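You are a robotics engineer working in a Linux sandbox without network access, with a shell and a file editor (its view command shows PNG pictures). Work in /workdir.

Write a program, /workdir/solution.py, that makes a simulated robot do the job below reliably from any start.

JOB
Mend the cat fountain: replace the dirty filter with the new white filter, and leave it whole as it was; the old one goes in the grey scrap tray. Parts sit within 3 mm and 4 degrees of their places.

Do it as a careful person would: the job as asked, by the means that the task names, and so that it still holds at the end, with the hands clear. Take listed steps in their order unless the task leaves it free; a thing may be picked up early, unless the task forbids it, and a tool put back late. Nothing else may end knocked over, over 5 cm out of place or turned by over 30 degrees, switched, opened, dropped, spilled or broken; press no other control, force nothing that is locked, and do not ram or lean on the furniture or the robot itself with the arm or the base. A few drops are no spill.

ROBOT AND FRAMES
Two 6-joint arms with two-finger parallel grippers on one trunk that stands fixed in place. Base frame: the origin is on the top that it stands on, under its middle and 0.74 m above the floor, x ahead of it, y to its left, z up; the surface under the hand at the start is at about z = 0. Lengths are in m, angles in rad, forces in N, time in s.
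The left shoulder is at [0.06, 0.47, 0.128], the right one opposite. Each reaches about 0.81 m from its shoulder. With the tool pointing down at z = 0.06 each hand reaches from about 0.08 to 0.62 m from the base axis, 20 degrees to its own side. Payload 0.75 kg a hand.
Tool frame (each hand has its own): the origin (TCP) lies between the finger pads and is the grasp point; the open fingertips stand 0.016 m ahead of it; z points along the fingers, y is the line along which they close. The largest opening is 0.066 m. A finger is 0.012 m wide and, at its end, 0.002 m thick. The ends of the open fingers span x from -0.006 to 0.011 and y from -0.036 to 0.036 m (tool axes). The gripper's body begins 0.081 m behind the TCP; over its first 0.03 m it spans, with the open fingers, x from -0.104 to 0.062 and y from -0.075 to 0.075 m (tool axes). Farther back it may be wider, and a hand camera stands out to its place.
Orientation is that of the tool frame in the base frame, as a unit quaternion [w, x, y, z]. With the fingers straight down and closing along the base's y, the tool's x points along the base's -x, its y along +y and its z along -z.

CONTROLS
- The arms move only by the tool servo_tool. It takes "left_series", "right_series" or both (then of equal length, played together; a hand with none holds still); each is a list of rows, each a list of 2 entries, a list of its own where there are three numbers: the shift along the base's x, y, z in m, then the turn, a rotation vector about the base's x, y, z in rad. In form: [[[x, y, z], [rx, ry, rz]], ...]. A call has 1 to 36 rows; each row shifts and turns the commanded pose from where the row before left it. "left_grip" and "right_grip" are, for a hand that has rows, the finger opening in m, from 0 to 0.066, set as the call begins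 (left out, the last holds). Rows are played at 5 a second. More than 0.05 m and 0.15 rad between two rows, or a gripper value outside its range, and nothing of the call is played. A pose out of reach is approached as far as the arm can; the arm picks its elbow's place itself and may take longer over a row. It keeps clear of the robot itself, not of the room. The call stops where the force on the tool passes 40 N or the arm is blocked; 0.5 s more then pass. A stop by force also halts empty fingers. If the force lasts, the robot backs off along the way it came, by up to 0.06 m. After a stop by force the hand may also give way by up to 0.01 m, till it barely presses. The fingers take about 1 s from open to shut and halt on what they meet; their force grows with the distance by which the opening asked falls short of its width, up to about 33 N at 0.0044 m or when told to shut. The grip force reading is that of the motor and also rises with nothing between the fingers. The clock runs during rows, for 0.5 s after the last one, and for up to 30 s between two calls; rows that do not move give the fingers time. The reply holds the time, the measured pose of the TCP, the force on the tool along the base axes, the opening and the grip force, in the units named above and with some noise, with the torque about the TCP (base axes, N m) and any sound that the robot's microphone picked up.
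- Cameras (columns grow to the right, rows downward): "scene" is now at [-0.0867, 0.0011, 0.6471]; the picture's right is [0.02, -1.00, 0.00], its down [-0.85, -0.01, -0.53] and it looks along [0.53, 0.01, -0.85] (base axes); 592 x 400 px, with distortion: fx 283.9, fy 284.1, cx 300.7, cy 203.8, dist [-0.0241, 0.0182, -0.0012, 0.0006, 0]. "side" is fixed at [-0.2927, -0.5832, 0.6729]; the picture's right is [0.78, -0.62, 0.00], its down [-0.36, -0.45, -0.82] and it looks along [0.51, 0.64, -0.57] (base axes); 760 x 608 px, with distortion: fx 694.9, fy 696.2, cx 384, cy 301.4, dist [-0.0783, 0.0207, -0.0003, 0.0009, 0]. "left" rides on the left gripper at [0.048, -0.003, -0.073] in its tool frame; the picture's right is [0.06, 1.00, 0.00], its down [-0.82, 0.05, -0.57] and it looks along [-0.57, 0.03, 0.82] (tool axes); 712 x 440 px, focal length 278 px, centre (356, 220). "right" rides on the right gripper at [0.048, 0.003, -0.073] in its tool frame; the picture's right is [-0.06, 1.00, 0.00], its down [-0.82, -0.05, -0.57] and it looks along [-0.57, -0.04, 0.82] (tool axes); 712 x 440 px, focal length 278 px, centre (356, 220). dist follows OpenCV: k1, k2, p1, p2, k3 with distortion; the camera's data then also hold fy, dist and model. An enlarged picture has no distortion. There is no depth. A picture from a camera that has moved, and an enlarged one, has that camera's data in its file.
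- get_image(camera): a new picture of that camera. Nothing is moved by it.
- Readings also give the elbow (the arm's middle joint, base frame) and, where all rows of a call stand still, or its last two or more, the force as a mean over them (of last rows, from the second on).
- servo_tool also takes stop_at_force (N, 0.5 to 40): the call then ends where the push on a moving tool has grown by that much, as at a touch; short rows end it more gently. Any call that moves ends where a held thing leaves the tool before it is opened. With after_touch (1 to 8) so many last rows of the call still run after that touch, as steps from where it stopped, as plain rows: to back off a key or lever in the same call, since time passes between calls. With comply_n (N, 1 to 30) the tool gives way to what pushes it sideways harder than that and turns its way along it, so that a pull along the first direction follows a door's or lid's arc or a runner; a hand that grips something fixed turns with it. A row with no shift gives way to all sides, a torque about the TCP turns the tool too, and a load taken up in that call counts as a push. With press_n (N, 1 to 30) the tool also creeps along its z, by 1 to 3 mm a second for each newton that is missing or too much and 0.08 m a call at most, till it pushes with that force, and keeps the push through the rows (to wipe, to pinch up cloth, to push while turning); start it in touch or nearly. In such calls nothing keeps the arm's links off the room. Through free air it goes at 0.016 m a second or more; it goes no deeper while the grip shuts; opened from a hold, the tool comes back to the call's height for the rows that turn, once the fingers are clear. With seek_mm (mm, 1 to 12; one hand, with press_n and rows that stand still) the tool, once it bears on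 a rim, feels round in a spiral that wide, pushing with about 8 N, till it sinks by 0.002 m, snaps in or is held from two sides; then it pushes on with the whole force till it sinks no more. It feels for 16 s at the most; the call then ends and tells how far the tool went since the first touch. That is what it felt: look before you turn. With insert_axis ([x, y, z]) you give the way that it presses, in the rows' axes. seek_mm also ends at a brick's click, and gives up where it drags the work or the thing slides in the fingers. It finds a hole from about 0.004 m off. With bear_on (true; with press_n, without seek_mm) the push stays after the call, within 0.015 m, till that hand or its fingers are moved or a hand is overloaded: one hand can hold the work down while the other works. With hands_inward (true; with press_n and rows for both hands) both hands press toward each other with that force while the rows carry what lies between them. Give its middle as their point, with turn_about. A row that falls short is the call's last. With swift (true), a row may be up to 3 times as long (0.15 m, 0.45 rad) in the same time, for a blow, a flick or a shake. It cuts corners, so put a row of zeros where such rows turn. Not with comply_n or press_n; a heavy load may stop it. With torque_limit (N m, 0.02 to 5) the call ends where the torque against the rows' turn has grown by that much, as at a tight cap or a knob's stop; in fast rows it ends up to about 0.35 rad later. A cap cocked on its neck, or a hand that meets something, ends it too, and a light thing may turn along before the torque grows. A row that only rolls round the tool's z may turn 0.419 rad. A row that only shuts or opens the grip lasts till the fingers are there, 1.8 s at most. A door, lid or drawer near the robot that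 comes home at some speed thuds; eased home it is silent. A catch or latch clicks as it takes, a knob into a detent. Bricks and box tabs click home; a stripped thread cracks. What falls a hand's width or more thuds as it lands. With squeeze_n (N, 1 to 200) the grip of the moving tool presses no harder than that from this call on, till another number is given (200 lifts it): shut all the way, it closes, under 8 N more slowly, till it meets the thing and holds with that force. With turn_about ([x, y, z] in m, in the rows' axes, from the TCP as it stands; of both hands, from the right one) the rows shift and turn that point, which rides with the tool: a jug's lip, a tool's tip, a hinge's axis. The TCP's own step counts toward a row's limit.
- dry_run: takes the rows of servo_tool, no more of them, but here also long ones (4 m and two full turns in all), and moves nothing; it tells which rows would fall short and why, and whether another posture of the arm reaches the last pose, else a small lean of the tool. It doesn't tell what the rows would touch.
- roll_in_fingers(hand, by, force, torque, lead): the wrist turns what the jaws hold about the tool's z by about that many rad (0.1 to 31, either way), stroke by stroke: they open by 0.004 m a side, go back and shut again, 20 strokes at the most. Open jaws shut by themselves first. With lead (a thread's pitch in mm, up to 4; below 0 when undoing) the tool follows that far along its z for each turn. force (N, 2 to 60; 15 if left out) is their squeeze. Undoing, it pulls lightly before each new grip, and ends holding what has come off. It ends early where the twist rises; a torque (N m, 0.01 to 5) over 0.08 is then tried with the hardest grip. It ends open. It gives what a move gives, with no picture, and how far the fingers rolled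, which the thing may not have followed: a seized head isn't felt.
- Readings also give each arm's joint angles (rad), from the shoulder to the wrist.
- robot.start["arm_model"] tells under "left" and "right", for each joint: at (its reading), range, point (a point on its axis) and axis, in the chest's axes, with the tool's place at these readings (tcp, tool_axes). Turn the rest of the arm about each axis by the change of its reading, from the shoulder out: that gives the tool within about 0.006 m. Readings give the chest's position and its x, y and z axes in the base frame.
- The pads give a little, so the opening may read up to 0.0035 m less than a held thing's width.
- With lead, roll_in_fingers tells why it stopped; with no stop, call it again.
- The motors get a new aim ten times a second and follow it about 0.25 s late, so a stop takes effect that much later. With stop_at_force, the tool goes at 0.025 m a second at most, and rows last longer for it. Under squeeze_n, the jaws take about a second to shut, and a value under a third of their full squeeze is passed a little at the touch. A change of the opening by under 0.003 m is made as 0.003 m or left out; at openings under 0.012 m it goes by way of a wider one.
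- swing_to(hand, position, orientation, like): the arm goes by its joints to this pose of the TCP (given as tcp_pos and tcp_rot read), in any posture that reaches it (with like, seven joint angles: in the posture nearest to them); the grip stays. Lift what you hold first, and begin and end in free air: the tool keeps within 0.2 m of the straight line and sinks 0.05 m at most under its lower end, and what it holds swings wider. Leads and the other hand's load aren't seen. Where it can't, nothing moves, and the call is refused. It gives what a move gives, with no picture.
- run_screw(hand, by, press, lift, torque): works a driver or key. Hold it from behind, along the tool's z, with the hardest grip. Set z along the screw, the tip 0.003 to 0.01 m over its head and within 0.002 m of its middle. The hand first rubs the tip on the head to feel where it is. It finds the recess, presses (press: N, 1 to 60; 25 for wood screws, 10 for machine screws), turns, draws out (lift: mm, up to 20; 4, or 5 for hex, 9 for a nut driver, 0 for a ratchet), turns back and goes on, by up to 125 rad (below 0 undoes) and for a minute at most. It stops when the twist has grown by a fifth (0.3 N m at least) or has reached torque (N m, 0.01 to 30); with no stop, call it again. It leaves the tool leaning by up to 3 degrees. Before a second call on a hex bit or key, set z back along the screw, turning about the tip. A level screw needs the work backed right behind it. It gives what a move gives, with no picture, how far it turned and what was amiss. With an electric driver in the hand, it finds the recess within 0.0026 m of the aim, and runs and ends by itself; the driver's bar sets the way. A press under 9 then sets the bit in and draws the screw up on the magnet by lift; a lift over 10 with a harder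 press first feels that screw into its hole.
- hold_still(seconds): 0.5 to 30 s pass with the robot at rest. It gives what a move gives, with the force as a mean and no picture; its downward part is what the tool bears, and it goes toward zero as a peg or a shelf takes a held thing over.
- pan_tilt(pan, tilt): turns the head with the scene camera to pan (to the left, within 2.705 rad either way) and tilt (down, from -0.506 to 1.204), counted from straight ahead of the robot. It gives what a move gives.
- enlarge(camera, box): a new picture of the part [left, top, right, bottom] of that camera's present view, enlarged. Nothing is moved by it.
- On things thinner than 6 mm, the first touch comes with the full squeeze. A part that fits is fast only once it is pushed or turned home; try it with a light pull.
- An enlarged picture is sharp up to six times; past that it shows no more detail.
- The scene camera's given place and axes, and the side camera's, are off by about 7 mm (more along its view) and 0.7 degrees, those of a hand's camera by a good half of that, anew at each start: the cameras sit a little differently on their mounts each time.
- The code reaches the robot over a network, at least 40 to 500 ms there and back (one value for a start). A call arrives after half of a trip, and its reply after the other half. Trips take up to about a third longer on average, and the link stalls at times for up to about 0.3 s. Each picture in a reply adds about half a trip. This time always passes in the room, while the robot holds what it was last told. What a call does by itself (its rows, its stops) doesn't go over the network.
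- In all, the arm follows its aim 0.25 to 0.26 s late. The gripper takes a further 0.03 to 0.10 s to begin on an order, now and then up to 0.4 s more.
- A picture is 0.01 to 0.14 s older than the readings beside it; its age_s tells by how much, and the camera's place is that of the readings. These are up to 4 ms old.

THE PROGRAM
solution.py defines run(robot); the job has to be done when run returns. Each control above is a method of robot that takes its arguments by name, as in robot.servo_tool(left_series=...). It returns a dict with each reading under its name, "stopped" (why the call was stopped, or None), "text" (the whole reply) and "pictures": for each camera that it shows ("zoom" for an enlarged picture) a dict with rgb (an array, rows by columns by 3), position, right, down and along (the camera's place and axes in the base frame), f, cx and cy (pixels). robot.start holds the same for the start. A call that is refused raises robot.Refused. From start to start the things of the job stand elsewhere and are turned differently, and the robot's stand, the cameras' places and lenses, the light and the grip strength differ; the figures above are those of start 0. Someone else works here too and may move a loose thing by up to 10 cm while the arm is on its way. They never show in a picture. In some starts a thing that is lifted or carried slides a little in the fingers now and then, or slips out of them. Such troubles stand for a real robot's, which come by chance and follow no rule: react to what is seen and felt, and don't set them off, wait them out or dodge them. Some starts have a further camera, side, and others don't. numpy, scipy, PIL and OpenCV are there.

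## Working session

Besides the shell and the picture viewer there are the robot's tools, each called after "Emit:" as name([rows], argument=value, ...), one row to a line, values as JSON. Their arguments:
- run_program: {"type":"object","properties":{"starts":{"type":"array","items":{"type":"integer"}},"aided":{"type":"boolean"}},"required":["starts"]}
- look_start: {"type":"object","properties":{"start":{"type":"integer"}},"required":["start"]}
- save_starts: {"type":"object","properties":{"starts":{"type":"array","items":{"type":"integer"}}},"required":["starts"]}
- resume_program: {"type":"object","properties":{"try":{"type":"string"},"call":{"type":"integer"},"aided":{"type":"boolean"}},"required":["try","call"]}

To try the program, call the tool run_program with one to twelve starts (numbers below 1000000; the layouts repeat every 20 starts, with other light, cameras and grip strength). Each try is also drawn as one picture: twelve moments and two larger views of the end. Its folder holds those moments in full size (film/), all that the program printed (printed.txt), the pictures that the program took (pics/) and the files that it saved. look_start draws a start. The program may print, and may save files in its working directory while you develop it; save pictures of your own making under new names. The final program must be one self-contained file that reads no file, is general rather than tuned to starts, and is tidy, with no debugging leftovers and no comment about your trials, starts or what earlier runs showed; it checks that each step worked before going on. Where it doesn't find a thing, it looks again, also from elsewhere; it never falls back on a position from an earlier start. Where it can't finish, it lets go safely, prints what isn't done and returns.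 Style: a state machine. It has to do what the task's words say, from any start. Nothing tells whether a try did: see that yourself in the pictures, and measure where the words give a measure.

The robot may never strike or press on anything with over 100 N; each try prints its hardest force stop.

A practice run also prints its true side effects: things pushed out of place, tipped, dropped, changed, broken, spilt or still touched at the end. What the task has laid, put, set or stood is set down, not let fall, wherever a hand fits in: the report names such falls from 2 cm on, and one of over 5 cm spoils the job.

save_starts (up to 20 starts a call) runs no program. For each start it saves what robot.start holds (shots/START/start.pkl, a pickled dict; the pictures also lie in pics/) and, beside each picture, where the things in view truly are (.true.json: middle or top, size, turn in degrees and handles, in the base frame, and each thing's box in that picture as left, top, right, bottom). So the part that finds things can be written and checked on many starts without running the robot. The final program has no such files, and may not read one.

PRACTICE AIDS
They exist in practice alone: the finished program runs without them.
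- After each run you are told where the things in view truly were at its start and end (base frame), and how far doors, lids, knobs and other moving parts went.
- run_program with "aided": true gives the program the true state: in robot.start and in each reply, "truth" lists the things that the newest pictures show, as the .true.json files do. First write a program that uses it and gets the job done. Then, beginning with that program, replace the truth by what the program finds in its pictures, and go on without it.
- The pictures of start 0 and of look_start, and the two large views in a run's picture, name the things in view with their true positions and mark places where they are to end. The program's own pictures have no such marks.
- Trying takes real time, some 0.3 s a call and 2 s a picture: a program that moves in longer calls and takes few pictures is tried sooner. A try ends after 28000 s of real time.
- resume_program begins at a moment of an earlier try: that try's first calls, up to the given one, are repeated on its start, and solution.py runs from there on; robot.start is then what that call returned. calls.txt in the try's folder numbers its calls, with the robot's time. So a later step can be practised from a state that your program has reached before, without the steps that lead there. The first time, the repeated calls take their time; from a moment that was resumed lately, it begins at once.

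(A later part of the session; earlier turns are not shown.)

```bash
cd /workdir; wc -l src/*; cat build.sh; ls runs | tail -30; cat src/20_arm*
```

```text
   57 src/00_head.py
  239 src/10_view.py
  197 src/12_parts.py
  227 src/20_arm.py
  131 src/30_scene.py
  597 src/40_job.py
 1448 total
#!/bin/bash
cd /workdir
cat src/00_head.py src/10_view.py src/12_parts.py src/20_arm.py src/30_scene.py src/40_job.py > solution.py
[ "$1" = final ] || cat dev/wrap.py >> solution.py
python3 -c "import solution" && wc -l solution.py
032_start206
032_start207
032_start208
032_start209
032_start210
032_start211
033_start104
033_start202
033_start205
033_start207
033_start208
033_start210
033_start24
033_start27
033_start30
033_start32
033_start36
033_start38
034_start104
034_start208
034_start40
034_start41
034_start42
034_start43
034_start44
034_start45
034_start46
034_start47
034_start48
034_start49


class Setback(Exception):
    """A step did not work out."""


class Link:
    """The robot, with its latest readings and the sounds it has heard."""

    def __init__(self, robot):
        self.robot, self.state, self.heard = robot, dict(robot.start), ""
        self.gains = {camera: colour_gains(picture["rgb"]) for camera, picture in robot.start["pictures"].items()}

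    def call(self, control, **arguments):
        reply = getattr(self.robot, control)(**arguments)
        self.state.update(reply)
        self.heard += str(reply.get("heard") or "")
        return reply

    def picture(self, camera, box=None):
        """A new picture in true colours, or an enlarged part of it."""
        if box:
            picture = self.call("enlarge", camera=camera, box=box)["pictures"]["zoom"]
        else:
            picture = self.call("get_image", camera=camera)["pictures"][camera]
        return dict(picture, rgb=picture["rgb"] * self.gains[camera])


class Arm:
    """One arm with its camera, and moves that allow for its joints' friction and softness.

    Poses are those of the real hand: the read position, and the read axes turned by a skew that is
    learnt from seeing level things.
    """

    JOINTS = [0, 1, 3, 4, 5, 6]
    DEAD_BAND = np.array([0.0017, 0.016, 0.0055, 0.0012, 0.0027, 0.0025])
    STIFFNESS = np.array([145.0, 250.0, 400.0, 40.0, 90.0, 20.0])
    RESOLUTION = np.array([0.0005, 0.0012, 0.0012, 0.003, 0.002, 0.006])
    LINK, HAND, STRETCH = 0.303, 0.2, 0.592

    def __init__(self, link, name):
        self.link, self.name = link, name
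        self.side = 1 if name == "left" else -1
        model = link.robot.start["arm_model"][name]
        chest = np.array(link.state["chest position"])
        self.home_joints = np.array(model["at"])[self.JOINTS]
        self.points = np.array(model["point"])[self.JOINTS] + chest
        self.joint_axes = [unit(a) for a in np.array(model["axis"])[self.JOINTS]]
        self.home = Pose(model["tcp"] + chest, Rotation.from_matrix(np.array(model["tool_axes"]).T).as_matrix())
        self.shoulder = self.points[1]
        self.aim = self.read
        self.forget_slack()
        self.skew = np.eye(3)
        self.given_mount = self.mount = None
        self.way_back = []

    def reading(self, what):
        return self.link.state[f"{self.name}_{what}"]

    @property
    def read(self):
        return Pose(self.reading("tcp_pos"), Rotation.from_quat(np.roll(self.reading("tcp_rot"), -1)).as_matrix())

    @property
    def tool(self):
        return self.read @ Pose(ZERO, self.skew)

    @property
    def joints(self):
        return self.inverse(self.read, np.array(self.reading("joint angles"))[self.JOINTS])

    def forward(self, q):
        """The tool's pose and the Jacobian at joint angles q."""
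        frame, axes, points = Pose(ZERO), [], []
        for axis, point, angle in zip(self.joint_axes, self.points, q - self.home_joints):
            axes.append(frame.rot @ axis)
            points.append(frame(point))
            step = turn(axes[-1] * angle)
            frame = Pose(points[-1] - step @ points[-1], step) @ frame
        tool = frame @ self.home
        return tool, np.vstack([np.cross(axes, tool.pos - np.array(points)).T, np.transpose(axes)])

    def inverse(self, pose, q):
        for _ in range(25):
            tool, jac = self.forward(q)
            error = np.r_[pose.pos - tool.pos, turn_vector(pose.rot @ tool.rot.T)]
            if np.abs(error).max() < 2e-5:
                break
            q = q + np.clip(np.linalg.solve(jac.T @ jac + 1e-4 * np.eye(6), jac.T @ error), -0.4, 0.4)
        return q

    def heading_to(self, point):
        return np.arctan2(point[1] - self.shoulder[1], point[0] - self.shoulder[0])

    def distance_to(self, point):
        return np.linalg.norm(flat(point - self.shoulder))

    def reaches(self, pose):
        """Whether a pose leaves the elbow and the wrist bent, and the hand clear of the shoulder."""
        ahead = flat(pose.pos - self.shoulder)
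        if np.linalg.norm(ahead) < 0.155 + 0.2 * max(pose.axis @ unit(ahead), -0.05):
            return False
        wrist = pose.pos - self.HAND * pose.axis - self.shoulder
        distance, out = np.linalg.norm(wrist), np.linalg.norm(flat(wrist))
        if distance > self.STRETCH or out < 0.08 or wrist @ ahead < 0:
            return False
        slope = np.arctan2(wrist[2], out) - np.arccos(distance / (2 * self.LINK))
        forearm = flat(wrist) / out * np.cos(slope) + UP * np.sin(slope)
        return np.cos(2.05) < forearm @ pose.axis < np.cos(0.33) and pose.axis[2] < forearm[2]

    def drawn_in(self, pose):
        """The pose, moved towards the shoulder if it lies beyond the arm's stretch."""
        wrist = pose.pos - self.HAND * pose.axis - self.shoulder
        room = np.sqrt((self.STRETCH + 0.007) ** 2 - wrist[2] ** 2)
        return pose.shifted(flat(wrist) * min(room / np.linalg.norm(flat(wrist)) - 1, 0))

    def play(self, aims, **options):
        """Send commanded poses as rows."""
        rows = []
        for aim in aims:
            shift, spin = aim.pos - self.aim.pos, turn_vector(aim.rot @ self.aim.rot.T)
            parts = int(max(np.linalg.norm(shift) / 0.048, np.linalg.norm(spin) / 0.145)) + 1
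            rows += [[(shift / parts).tolist(), (spin / parts).tolist()]] * parts
            self.aim = aim
        for first in range(0, len(rows), 36):
            reply = self.link.call("servo_tool", **{f"{self.name}_series": rows[first:first + 36]}, **options)
            if reply["stopped"]:
                self.aim = self.read
                raise Setback(f"the {self.name} arm {reply['stopped']}")
        return reply

    def slack(self):
        """How far each joint's command lies beyond the joint."""
        q = self.joints
        return self.inverse(self.aim, q) - q

    def forget_slack(self):
        self.slack_down, self.slack_up = -self.DEAD_BAND, self.DEAD_BAND

    def move(self, target, step=0.03, free=True, opening=None):
        """A straight move that eases out. In free air it learns the slack at which each joint slides."""
        start, first = self.read, self.joints
        shift, spin = target.pos - start.pos, turn_vector(target.rot @ self.skew.T @ start.rot.T)
        count = int(1.5 * max(np.linalg.norm(shift) / step, np.linalg.norm(spin) / 0.12)) + 1
        q, anchor, sense, slack, aims = first, first, np.zeros(6), self.slack(), []
        for share in 1 - np.linspace(1, 0, count + 1)[1:] ** 1.5:
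            q = self.inverse(self.drawn_in(Pose(start.pos + share * shift, turn(share * spin) @ start.rot)), q)
            moving = np.abs(q - anchor) > self.RESOLUTION
            sense, anchor = np.where(moving, np.sign(q - anchor), sense), np.where(moving, q, anchor)
            slack = np.select([sense > 0, sense < 0], [self.slack_up, self.slack_down], slack)
            aims.append(self.forward(q + slack)[0])
        self.play(aims + aims[-1:] * 2, **({} if opening is None else {f"{self.name}_grip": opening}))
        if free:
            change = np.clip(self.slack() - slack, -self.DEAD_BAND - 0.004, self.DEAD_BAND + 0.004) * np.abs(sense)
            width = self.slack_up - self.slack_down
            if np.linalg.norm(shift) < 0.04:
                wider = np.clip(width + change * sense, self.DEAD_BAND, 3 * self.DEAD_BAND) - width
            else:
                wider = np.zeros(6)
            self.slack_up = self.slack_up + change + wider * (sense < 0)
            self.slack_down = self.slack_down + change - wider * (sense > 0)

    def travel(self, target, height, **options):
        """Go up to a height, across, and down to the target."""
        here = self.tool
        if here.pos[2] < height - 0.01:
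            self.move(Pose(at_height(here.pos, height), here.rot), step=0.02)
        if target.pos[2] < height - 0.01:
            self.move(Pose(at_height(target.pos, height), target.rot), **options)
        self.move(target, **options)

    def back_off(self):
        while self.way_back:
            self.move(self.way_back.pop(), step=0.02)

    def sink_to(self, target, heights, up=UP):
        """Come down on a target by way of heights above it, so that the joints slide steadily at the end."""
        for height in heights:
            self.move(target.shifted(up * height), step=0.01)

    def feel_down(self, target, heights, up=UP):
        """Sink through heights above a target till something bears the tool; gives the height reached, or None."""
        unborne = self.reading("force") @ up
        for height in heights:
            self.move(target.shifted(up * height), step=0.006, free=False)
            reached = (self.tool.pos - target.pos) @ up
            lag, push = reached - height, self.reading("force") @ up - unborne
            if lag > 0.0055 or (lag > 0.002 and push > 8):
                return reached
        return None

    def push(self, force, upright=0.0):
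        """Add a force to what the tool exerts. With upright, that share of its give is kept to the force's line."""
        q = self.inverse(self.aim, self.joints)
        jac = self.forward(q)[1]
        give = jac @ (jac[:3].T @ force / self.STIFFNESS)
        softness = jac[:3] / self.STIFFNESS @ jac[:3].T
        straight = np.r_[force * (force @ force) / (force @ np.linalg.solve(softness, force)), ZERO]
        change = (1 - upright) * give + upright * straight
        return self.play([self.aim.nudged(change * share) for share in (1 / 3, 2 / 3, 1)])

    def relax(self):
        """Stop pressing."""
        self.play([self.forward(self.joints + (self.slack_up + self.slack_down) / 2)[0]] * 2)

    def grip(self, opening):
        self.play([self.aim], **{f"{self.name}_grip": opening})

    def calibrate(self):
        """Find the camera's real mount from where the open fingers show; tells whether they showed well."""
        picture = self.link.picture(self.name)
        self.given_mount = self.read.inverse() @ camera_of(picture)
        shift, clarity = find_fingers(View(picture, self.given_mount))
        self.mount = self.given_mount.shifted(-shift) if clarity > 0.7 else None
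        return self.mount is not None

    def look(self):
        picture = self.link.picture(self.name)
        read = camera_of(picture) @ self.given_mount.inverse()
        return View(picture, read @ Pose(ZERO, self.skew) @ self.mount)

    def level_by(self, pose):
        """Correct the skew by a thing that is known to stand level; gives its corrected pose."""
        tool, righting = self.tool, turn_between(pose.axis, UP)
        self.skew = self.read.rot.T @ righting @ tool.rot
        return Pose(tool.pos + righting @ (pose.pos - tool.pos), righting @ pose.rot)
```

```bash
cd /workdir; cat src/40_job* | head -c 29000
```

```text
class State(Enum):
    SURVEY = auto()   # arms aside; see where everything is
    CHOOSE = auto()   # settle which part moves next
    PLAN = auto()     # settle where it goes, by which hand, and with which grip
    HOLD = auto()     # the other hand holds the dish down
    SIGHT = auto()    # see the part's goal from the hand, before the part hides it
    TAKE = auto()     # grip the part
    UNCLIP = auto()   # pull the daisy off the stem
    LIFT = auto()     # raise the part clear
    OFFER = auto()    # hold an overturned part out to the other hand
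    ACCEPT = auto()   # the hand that held it out lets go
    PARK = auto()     # set it down on a free spot
    SCRAP = auto()    # set it down in the tray
    FIT = auto()      # lower it over the stem
    ALIGN = auto()    # turn it back on its seat if it has turned in the fingers
    PRESS = auto()    # press the daisy till it clicks
    RELEASE = auto()  # let go of the fitted part and see that it sits
    RECOVER = auto()  # get clear after a step that did not work
    TRACE = auto()    # find a part that has left the fingers
    GIVE_UP = auto()  # let go safely and tell what is not done
    END = auto()


class Job:
    """The state machine. Each state is the method of its name, and gives the state that follows."""

    WHOLE = [NEW, DISH, DAISY]
    GRIP_POINT = np.array([0.002, 0.0, 0.008])
    LEANS = np.radians([15, 22, 30, 38, 6, -3])
    BACK_LEANS = np.radians([-14, -25])
    SWERVES = np.radians(np.arange(-120, 121, 15))
    HAND_CORNERS = np.array([*product([-0.006, 0.011], [-0.03, 0.03], [0.016]),
                             *product([-0.015, 0.027], [-0.045, 0.045], [-0.04]),
                             *product(np.linspace(-0.104, 0.062, 5), np.linspace(-0.075, 0.075, 4), [-0.081])])
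    OPEN = 0.066
    MEETING = np.array([0.24, 0.0, 0.33])
    TRAVEL_HEIGHT, CARRY_HEIGHT, STEM_HEIGHT = 0.22, 0.158, 0.127
    DISH_FLOOR, TRAY_FLOOR = 0.011, 0.004
    MOST_SETBACKS, MOST_PICKS = 8, 18

    def __init__(self, robot):
        self.link = Link(robot)
        self.scene = Scene(self.link)
        self.arms = [Arm(self.link, "left"), Arm(self.link, "right")]
        self.stack, self.clicked = [OLD, DISH, DAISY], False
        self.places = {}               # where the things stand that are not on the stem
        self.yaws = {}                 # how the part on each seat was turned against the tank
        self.twist = 0.0               # how much more the hand's camera shows things turned than the head's
        self.part, self.errand = DAISY, State.PARK
        self.hand, self.lean, self.swerve = self.arms[0], self.LEANS[0], 0.0
        self.goal = self.goal_skew = None
        self.grasp = None              # the held part's pose in the tool's axes
        self.astray = False            # whether the part was taken and has not been set down since
        self.left_at = None            # where it last left the fingers
        self.offered = None            # the helper's lean and grasp, while it holds the part out
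        self.setbacks = self.picks = 0

    def run(self):
        state = State.SURVEY
        while state is not State.END:
            try:
                state = getattr(self, state.name.lower())()
            except (Setback, self.link.robot.Refused) as setback:
                print(f"{state.name}: {setback}")
                self.setbacks += 1
                state = State.RECOVER if self.setbacks <= self.MOST_SETBACKS + 2 else State.GIVE_UP

    # Where things are, and which hand gets there

    @property
    def landmark(self):
        """What shows the fountain's place best."""
        return DISH if DISH in self.stack else TANK

    @property
    def helper(self):
        return self.arms[self.hand is self.arms[0]]

    @property
    def scrapped(self):
        place = self.places.get(OLD) or self.places.get(OLD.other_side)
        return place is not None and np.abs(self.places[TRAY].local(place.pos)[:2]).max() < 0.035

    @property
    def seat_yaw(self):
        return self.places[TANK].yaw + self.yaws[self.part.seat]

    def place_of(self, thing):
        return self.places[TANK].shifted(UP * thing.seat) if thing in self.stack else self.places[thing]

    def grip_pose(self, place, heading, lean):
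        rot = tool_axes(heading, lean)
        if not place.upright:
            rot = turn_between(UP, place.axis) @ rot
        return Pose(place(UP * self.part.grip) - rot @ (self.GRIP_POINT + self.part.aside), rot)

    def lift_from(self, place):
        """The shift that takes the part from a place to where all of it passes over the stem."""
        return UP * max(self.CARRY_HEIGHT + self.part.radius * np.sin(place.tilt) - place.pos[2], 0.005)

    def crowding(self, pose):
        """How deep the hand's corners would reach into the table, the fountain, the leaflet behind it and the pole."""
        corners = pose(self.HAND_CORNERS)
        x, y, z = (corners - self.places[TANK].pos).T
        by_pole = np.linalg.norm((corners - Scene.POLE)[:, :2], axis=1) < 0.05
        ground = np.select([by_pole, np.hypot(x, y) < 0.03, np.hypot(x, y) < 0.1, (x > 0.2) & (np.abs(y) < 0.21)],
                           [0.2, 0.13, 0.1, 2.5 * (x - 0.2)], 0.003)
        return np.maximum(ground - z, 0).sum()

    def has_room(self, arm, lean, point, swerve=0.0):
        return not self.crowding(self.grip_pose(Pose(point), arm.heading_to(point) + swerve, lean))

    def works_at(self, arm, lean, point, swerve=0.0):
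        """Whether an arm can lift and lower the part at a point."""
        heading = arm.heading_to(point) + swerve
        return all(arm.reaches(self.grip_pose(Pose(at_height(point, height)), heading, lean))
                   for height in (point[2], self.CARRY_HEIGHT))

    def hands_for(self, *points):
        """The arms and leans that work at all these points, the handiest first."""
        arms = sorted(self.arms, key=lambda arm: max(map(arm.distance_to, points)))
        return [(arm, lean) for lean in self.LEANS for arm in arms
                if all(self.works_at(arm, lean, point) for point in points)]

    def matching_swerve(self, place):
        """The swerve of a grip by which the part arrives on its seat turned like the one that was there."""
        arm, period = self.hand, self.part.period
        arriving = place.yaw + arm.heading_to(self.destination()) - arm.heading_to(place.pos)
        swerves = sorted(wrap(arriving - self.seat_yaw, period) + period * np.array([-1, 0, 1]), key=abs)
        return next((swerve for swerve in swerves[:2] if self.works_at(arm, self.lean, place.pos, swerve)
                     and self.has_room(arm, self.lean, place.pos, swerve)), 0.0)

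    def awkward_grips(self, place, arms):
        """The arms and leans, each with a swerve, that take the part from any place: most room and least twist first."""
        leans = np.radians([0, 7, -7, 14]) if self.part.overturned else np.r_[self.LEANS, self.BACK_LEANS]
        costs = {}
        for arm, lean, swerve in product(arms, leans, self.SWERVES):
            heading = arm.heading_to(place.pos)
            pose = self.grip_pose(place, heading + swerve, lean)
            if all(arm.reaches(pose.shifted(shift)) for shift in (ZERO, 0.035 * place.axis, self.lift_from(place))):
                twist = np.linalg.norm(turn_vector(pose.rot @ tool_axes(heading, leans[0]).T))
                strain = twist + abs(lean - leans[0]) + 2 * arm.distance_to(place.pos)
                costs[arm, lean, swerve] = strain + 40 * self.crowding(pose)
        if not costs:
            raise Setback(f"the {self.part.name} is out of reach")
        swerves = {}
        for arm, lean, swerve in sorted(costs, key=costs.get):
            swerves.setdefault((arm, lean), swerve)
        return list(swerves.items())

    def destination(self):
        if self.part.right_way_up is OLD:
            return self.places[TRAY].pos
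        return self.places[TANK].pos + UP * self.part.seat

    def best_spot(self, part, hands, taken):
        """A free spot near the fountain, best one from which the part can go straight on, with the hand for it."""
        spots, room = self.scene.free_spots(part, taken)
        costs = np.linalg.norm(spots - self.places[TANK].pos, axis=1) + 0.3 * spots[:, 0] - 4 * np.minimum(room, 0.04)
        handiest = [(arm, lean) for arm, lean in hands if abs(lean - hands[0][1]) < 0.2]
        end = [self.destination()]
        for group, onward in ((handiest, end), (hands, end), (hands if self.astray else [], [])):
            for spot, (arm, lean) in product(spots[np.argsort(costs)], group):
                if (arm.distance_to(spot) > 0.24 and self.works_at(arm, lean, spot) and self.has_room(arm, lean, spot)
                        and self.hands_for(spot, *onward)):
                    return Pose(spot), arm, lean
        raise Setback(f"there is no free spot for the {part.name}")

    def parking(self, hands):
        """Where the part is to be parked, and by which of these hands. The daisy leaves room for the dish."""
        taken = [(thing, place) for thing, place in self.places.items() if thing is not self.part]
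        if OLD in self.stack and DISH in self.stack and self.part is not DISH:
            taken.append((DISH, self.best_spot(DISH, self.hands_for(self.place_of(DISH).pos), taken)[0]))
        return self.best_spot(self.part, hands, taken)

    def rest(self, arm):
        arm.back_off()
        pose = Pose(at_height(arm.shoulder + [0.25, 0, 0], 0.25), tool_axes(0, self.LEANS[0]))
        if arm.tool.rot[:, 1] @ np.cross(UP, arm.tool.pos - arm.shoulder) < 0:
            arm.forget_slack()
        if np.linalg.norm(arm.tool.pos - pose.pos) > 0.03:
            arm.travel(pose, max(self.TRAVEL_HEIGHT, arm.tool.pos[2]), opening=self.OPEN)

    # Seeing from the hand

    def see(self, arm, thing, guess, distance):
        """A thing's pose near a guess. A wide one that stands level also shows how the hand really leans."""
        view = arm.look()
        view.black_hides = not self.offered and thing is not TRAY
        view.more_channels = "light dark" if self.offered else ""
        leans = np.r_[[ZERO], 0.15 * spokes_of(6)] if self.offered else [ZERO]
        guesses = (guess @ Pose(ZERO, turn(lean)) for lean in leans)
        spread = 0.015 if guess.upright else 0.03
        place = thing.best_of(view, [thing.locate(view, start, distance, height_spread=spread) for start in guesses])
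        if place.share < 0.6 or place.support < 30:
            raise Setback(f"the {thing.name} is not where it was")
        return arm.level_by(place) if thing.radius > 0.05 and guess.upright else place

    def home_in(self, arm, thing, hover_for):
        """Find a thing from afar, then from the pose that hover_for gives for its place, till both agree."""
        place = self.place_of(thing)
        hover = hover_for(place)
        back = flat(hover.rot @ arm.mount.axis) * np.clip(arm.distance_to(hover.pos) - 0.22, 0, 0.075)
        arm.travel(hover.shifted(0.045 * UP - back), self.TRAVEL_HEIGHT, opening=self.OPEN)
        place = self.see(arm, thing, place, 0.07)
        for _ in range(4):
            arm.sink_to(hover_for(place), [0.02, 0.01, 0.0])
            place = self.see(arm, thing, place, 0.015)
            hover = hover_for(place)
            if np.linalg.norm(hover.pos - arm.tool.pos) < 0.008 and hover.axis @ arm.tool.axis > np.cos(0.05):
                return place
        raise Setback(f"the hand does not settle over the {thing.name}")

    def search(self, part, below):
        """Look for a lost part from the head, from each hand, and with the head turned: gives its side and pose."""
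        best = self.scene.find_fallen(part, below)
        for arm in sorted(self.arms, key=lambda arm: arm.distance_to(below)):
            if best[0] < 0.6:
                out = unit(flat(below - arm.shoulder)) * np.clip(arm.distance_to(below) - 0.12, 0.22, 0.42)
                lookout = Pose(at_height(arm.shoulder + out, 0.27), tool_axes(arm.heading_to(below), self.LEANS[0]))
                arm.move(lookout)
                sighting = Scene(self.link, arm.name, arm.look()).find_fallen(part, below)
                best = max(best, sighting, key=lambda found: found[0])
                self.rest(arm)
        return best[1:] if best[0] > 0.27 else (part, self.scene.find(part, 0.0, None))

    # Handling the part

    @property
    def holding(self):
        return self.grasp is not None and abs(self.hand.reading("opening") - self.part.width + 0.002) < 0.005

    def see_grasp(self):
        """See how the part lies in the fingers; gives its pose."""
        if not self.holding:
            raise Setback(f"the {self.part.name} is not in the fingers")
        tool = self.hand.tool
        pose = self.part.locate(self.hand.look(), tool @ self.grasp, 0.012, tilt_spread=0.15, height_spread=0.008)
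        if pose.share < 0.35 or pose.support < 25:
            raise Setback(f"the {self.part.name} does not show in the fingers")
        self.grasp = tool.inverse() @ pose
        return pose

    def tool_for(self, point, yaw=None):
        """The tool's pose that stands the held part upright on a point, turned to a yaw if that is near."""
        rot = tool_axes(self.hand.heading_to(point), self.lean) @ self.grasp.rot
        place = Pose(point, turn_between(rot[:, 2], UP) @ rot)
        if yaw is not None:
            place = place.spun(np.clip(wrap(yaw - place.yaw, self.part.period), -0.12, 0.12))
        return place @ self.grasp.inverse()

    def carry_to_goal(self):
        self.hand.move(self.tool_for(at_height(self.goal.pos, self.CARRY_HEIGHT)), step=0.02)

    def set_down(self):
        """Lower the held part till the surface at its goal bears it, and let go."""
        arm, point = self.hand, self.goal.pos
        arm.move(self.tool_for(point + 0.06 * UP), step=0.02)
        self.see_grasp()
        target = self.tool_for(point)
        arm.sink_to(target, [0.05, 0.042])
        reached = arm.feel_down(target, np.r_[np.arange(0.037, 0.015, -0.005), np.arange(0.013, -0.03, -0.003)])
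        if reached is None or reached > 0.018:
            raise Setback(f"the {self.part.name} finds no footing")
        place = arm.tool @ self.grasp
        self.places[self.part] = Pose(flat(place.pos), turn(UP * place.yaw))
        self.let_go()
        self.astray = self.part.overturned

    def let_go(self):
        arm = self.hand
        self.left_at = (arm.tool @ self.grasp).pos
        if self.holding:
            arm.relax()
        arm.grip(self.part.width + self.part.play)
        self.grasp = None
        arm.move(arm.tool.shifted(0.04 * UP), step=0.01)
        arm.grip(self.OPEN)

    def swap_hands(self):
        self.places.pop(self.part, None)
        self.hand, self.part, self.grasp = self.helper, self.part.other_side, None

    def withdraw_offer(self):
        """The hand that holds a part out keeps it, and points down again."""
        if self.offered:
            taker = self.hand
            self.swap_hands()
            (self.lean, self.grasp), self.offered = self.offered, None
            taker.grip(self.OPEN)
            self.rest(taker)
        self.hand.back_off()

    # The states

    def survey(self):
        for arm in (self.hand, self.helper):
            self.rest(arm)
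            if not arm.mount and not arm.calibrate():
                raise Setback(f"the {arm.name} camera does not show its fingers")
        self.scene.refresh()
        if self.astray:
            return State.TRACE
        for thing in (TANK, TRAY, OLD, NEW, DISH, DAISY):
            if thing not in self.stack and thing.other_side not in self.places:
                sought = self.landmark if thing is TANK else thing
                place = self.scene.find(sought, sought.seat if sought in self.stack else 0.0, self.places.get(thing))
                if not place and thing.grip:
                    self.part, self.astray = thing, True
                    self.left_at = self.places.get(thing, self.places[TANK]).pos
                if not place:
                    raise Setback(f"the {sought.name} is not to be seen")
                self.places[thing] = Pose(flat(place.pos), place.rot)
        self.scene.orderly = self.scene.view
        tank = self.places[TANK] = self.scene.facing_label(self.places[TANK])
        if self.stack and (top := self.stack[-1]).seat not in self.yaws:
            self.yaws[top.seat] = self.scene.measure(top, self.place_of(top)).yaw - tank.yaw
        return State.CHOOSE

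    def choose(self):
        """Take apart what is wrong, scrap the dirty filter, build up."""
        if self.stack != self.WHOLE[:len(self.stack)] or (self.stack == self.WHOLE and not self.clicked):
            self.part = self.stack[-1]
        elif not self.scrapped:
            self.part = OLD
        elif self.stack != self.WHOLE:
            self.part = self.WHOLE[len(self.stack)]
        else:
            print("The fountain is whole with the white filter in it, and the dirty one is in the scrap tray.")
            return State.END
        return State.PLAN

    def plan(self):
        """A part goes straight to its end if it is due there and one grip serves both ends; else it is parked."""
        part, place = self.part, self.place_of(self.part)
        self.picks += 1
        if self.picks > self.MOST_PICKS:
            return State.GIVE_UP
        if part.overturned:
            (self.hand, self.lean), self.swerve = self.awkward_grips(place, self.arms)[0]
            as_it_is = part.other_side is OLD and self.works_at(self.hand, self.lean, self.destination())
            self.errand = State.SCRAP if as_it_is else State.OFFER
            return State.SIGHT if as_it_is else State.TAKE

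        def plain(hands):
            on_table = place.upright and place.pos[2] == 0
            return [hand for hand in hands if part in self.stack or (on_table and self.has_room(*hand, place.pos))]

        due = part is OLD or (self.scrapped and self.stack + [part] == self.WHOLE[:len(self.stack) + 1])
        hands = plain(self.hands_for(place.pos, self.destination()))
        if due and hands:
            self.hand, self.lean = hands[0]
            self.errand, self.swerve = (State.SCRAP, 0.0) if part is OLD else (State.FIT, self.matching_swerve(place))
            return State.SIGHT
        choices = [(plain(self.hands_for(place.pos)), 0.0)]
        choices += [([hand], swerve) for hand, swerve in self.awkward_grips(place, self.arms)]
        for hands, self.swerve in choices:
            with suppress(Setback):
                self.errand, (self.goal, self.hand, self.lean) = State.PARK, self.parking(hands)
                return State.HOLD if part is DAISY and part in self.stack else State.TAKE
        raise Setback(f"there is no free spot for the {part.name}")

    def hold(self):
        """The hand rolls over, so that its bracket keeps below the other hand, and stands astride the dish's boss."""
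        arm = self.helper
        heading = arm.heading_to(self.places[TANK].pos) - 0.38 * arm.side
        rot, ahead = tool_axes(heading, np.radians(50), np.pi), turn(UP * heading)[:, 0]

        def astride(dish):
            return Pose(dish.pos + self.DISH_FLOOR * UP - 0.018 * ahead - 0.016 * rot[:, 2], rot)

        target = astride(self.home_in(arm, DISH, lambda dish: astride(dish).shifted(0.055 * UP)))
        arm.way_back = [target.shifted(0.035 * UP - 0.09 * ahead), target.shifted(0.02 * UP)]
        arm.sink_to(target, [0.045])
        reached = arm.feel_down(target, np.r_[0.037, 0.029, 0.021, 0.014, np.arange(0.009, -0.015, -0.003)])
        if reached is None or reached > 0.008:
            raise Setback("the other hand does not come down on the dish")
        for _ in range(4):
            if arm.reading("force")[2] < 14:
                arm.push(-3 * UP)
        return State.TAKE

    def sight(self):
        arm = self.hand
        thing = TRAY if self.errand is State.SCRAP else self.landmark

        def hover_for(place):
            foot = place.pos + UP * (0.1 if thing is TRAY else self.STEM_HEIGHT + 0.005 - thing.seat)
            return self.grip_pose(Pose(foot), arm.heading_to(foot), self.lean)

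        place = self.home_in(arm, thing, hover_for)
        self.goal = place.shifted(UP * (self.TRAY_FLOOR if thing is TRAY else self.part.seat - thing.seat))
        self.goal_skew = arm.skew
        return State.TAKE

    def take(self):
        arm, part = self.hand, self.part
        thing = self.landmark if part in self.stack else part
        known, above = self.place_of(part), UP * (part.seat - thing.seat)
        heading = arm.heading_to(known.pos) + self.swerve

        def target_for(place):
            return self.grip_pose(place.shifted(above), heading, self.lean)

        rise, up = 0.065 if thing is TANK else 0.035, known.axis
        place = self.home_in(arm, thing, lambda place: target_for(place).shifted(up * rise))
        target, self.twist = target_for(place), place.yaw - known.yaw
        moved = not self.astray and np.linalg.norm(flat(place.pos - known.pos)) > 0.04
        if moved and (self.crowding(target) or not arm.reaches(target)):
            raise Setback(f"the {part.name} has been moved and needs another grip")
        arm.grip(min(part.width + 0.022, self.OPEN))
        arm.sink_to(target, np.arange(rise - 0.01, 0.018, -0.01), up)
        if arm.feel_down(target, [0.016, 0.009, 0.004, 0.0], up) is not None:
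            raise Setback(f"something is in the way over the {part.name}")
        self.grasp, self.astray = target.inverse() @ place.shifted(above), True
        arm.grip(0.0)
        if self.offered and self.holding:
            return State.ACCEPT
        self.see_grasp()
        return State.UNCLIP if part is DAISY and part in self.stack else State.LIFT

    def unclip(self):
        arm, start = self.hand, self.hand.tool
        self.link.heard = ""
        for _ in range(18):
            arm.push(3 * UP, upright=0.5)
            if "pop" in self.link.heard or (arm.tool.pos[2] > start.pos[2] + 0.005 and arm.reading("force")[2] > -6):
                break
        else:
            raise Setback("the daisy does not come off")
        arm.move(start.shifted(0.035 * UP), step=0.008, free=False)
        self.see_grasp()
        self.stack.remove(DAISY)
        self.clicked = False
        self.helper.relax()
        self.rest(self.helper)
        return State.LIFT

    def lift(self):
        arm = self.hand
        arm.move(arm.tool.shifted(self.lift_from(arm.tool @ self.grasp)), step=0.012)
        self.see_grasp()
        if self.part in self.stack:
            self.stack.remove(self.part)
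        self.places.pop(self.part, None)
        return self.errand

    def offer(self):
        """High over the table the hand tips up till the part's face looks at the other hand."""
        arm = self.hand
        heading, back = -arm.side * np.pi / 2, np.array([0.0, 0.07 * arm.side, 0.0])
        down = Pose(self.MEETING + back, tool_axes(heading, self.LEANS[0]))
        level = Pose(self.MEETING, tool_axes(heading, np.pi / 2 + self.lean))
        arm.travel(down, self.TRAVEL_HEIGHT, step=0.02)
        arm.way_back = [down]
        arm.move(level, step=0.02)
        arm.way_back.append(level.shifted(back))
        place = self.part.turned_over(arm.tool @ self.grasp)
        self.offered = self.lean, self.grasp
        self.swap_hands()
        self.places[self.part] = place
        (_, self.lean), self.swerve = self.awkward_grips(place, [self.hand])[0]
        self.errand, self.goal = State.PARK, self.parking([(self.hand, self.lean)])[0]
        return State.TAKE

    def accept(self):
        self.offered = None
        self.helper.grip(self.OPEN)
        self.rest(self.helper)
        return State.PARK

    def park(self):
        self.carry_to_goal()
        self.set_down()
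        return State.SURVEY

    def scrap(self):
        self.hand.skew = self.goal_skew
        self.carry_to_goal()
        if self.scene.has_moved(TRAY, self.places[TRAY]):
            raise Setback("the tray has moved")
        self.set_down()
        return State.SURVEY

    def fit(self):
        """Where the part catches on the stem, the hand tries a little to each side."""
        arm, part = self.hand, self.part
        arm.skew = self.goal_skew
        self.carry_to_goal()
        if self.scene.has_moved(self.landmark, self.place_of(self.landmark)):
            raise Setback("the fountain has moved")
        held = self.see_grasp()
        if seen := self.scene.confirm(part, held):
            self.twist = held.yaw - seen.yaw
        yaw = self.seat_yaw + self.twist
        self.link.heard = ""
        top = self.STEM_HEIGHT - part.seat + 0.005
        arm.sink_to(self.tool_for(self.goal.pos, yaw), [top + 0.016])
        for offset in np.r_[[ZERO], 0.002 * spokes_of(6)[[0, 3, 1, 4, 2, 5]]]:
            self.see_grasp()
            target = self.tool_for(self.goal.pos + offset, yaw)
            arm.sink_to(target, top + np.array([0.009, 0.004, 0.0]))
            heights = np.arange(top - 0.003, -0.015, -0.003)
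            past_shoulder = (heights < 0.108 - part.seat) & (heights > 0.008)
            reached = arm.feel_down(target, heights[~past_shoulder | (np.arange(len(heights)) % 2 == 0)])
            if reached is None:
                break
            if reached < 0.005 or "snap" in self.link.heard:
                self.stack.append(part)
                return State.PRESS if part is DAISY else State.ALIGN
            top = reached + 0.002
            arm.move(target.shifted(UP * (top + 0.009)), step=0.006, free=False)
        raise Setback(f"the {part.name} does not go down to its seat")

    def align(self):
        self.hand.relax()
        held = self.see_grasp()
        error = wrap(self.seat_yaw + self.twist - held.yaw, self.part.period)
        if abs(error) > 0.04:
            self.hand.move(held.spun(error) @ self.grasp.inverse(), free=False)
        return State.RELEASE

    def press(self):
        for _ in range(16):
            if "snap" in self.link.heard:
                self.clicked = True
                return State.RELEASE
            self.hand.push(-2.5 * UP)
        raise Setback("the daisy does not click")

    def release(self):
        place = self.hand.tool @ self.grasp
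        self.let_go()
        place = self.part.locate(self.hand.look(), place, 0.01)
        if place.share < 0.55 or np.linalg.norm(place.pos - self.goal.pos) > 0.005 or place.tilt > 0.06:
            raise Setback(f"the {self.part.name} does not sit right")
        self.astray = False
        return State.SURVEY

    def recover(self):
        """A part that is still in the fingers is parked. Then all is looked over anew."""
        self.withdraw_offer()
        if self.holding and self.part not in self.stack:
            self.hand.relax()
            self.rest(self.helper)
            self.errand, self.goal = State.PARK, self.parking([(self.hand, self.lean)])[0]
            return State.LIFT
        if self.grasp:
            self.let_go()
        return State.SURVEY if self.setbacks <= self.MOST_SETBACKS else State.GIVE_UP

    def trace(self):
        """Wherever the part has come to rest, it is the next to be taken; only scrap may stay overturned."""
        if self.part in self.stack:
            self.stack.remove(self.part)
        self.places.pop(self.part, None)
        sought = self.part.right_way_up
        seat = self.places[TANK].pos + UP * sought.seat
        below = seat if np.linalg.norm(flat(self.left_at - seat)) < 0.03 else flat(self.left_at)
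        self.part, place = self.search(sought, below)
        if not place:
            raise Setback(f"the {sought.name} is not to be seen")
        if self.part is sought and place.upright and np.linalg.norm(place.pos - seat) < 0.02:
            self.stack.append(self.part)
        elif place.upright and place.pos[2] < 0.015:
            self.places[self.part] = Pose(flat(place.pos), turn(UP * place.yaw))
        else:
            self.places[self.part] = place
        if self.part is OLD.other_side and self.scrapped:
            self.astray = False
            return State.SURVEY
        return State.PLAN

    def give_up(self):
        troubles = (Setback, self.link.robot.Refused)
        with suppress(*troubles):
            self.withdraw_offer()
        if self.holding:
            with suppress(*troubles):
                self.hand.relax()
                self.hand.feel_down(self.hand.tool, -np.arange(0.0, self.hand.tool.pos[2], 0.004))
        with suppress(*troubles):
            if self.grasp:
                self.let_go()
        for arm in (self.hand, self.helper):
            with suppress(*troubles):
                self.rest(arm)
        left = [f"fit the {part.name}" for i, part in enumerate(self.WHOLE) if self.stack[:i + 1] != self.WHOLE[:i + 1]]
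        left += ["press the daisy home"] * (not self.clicked)
      
```

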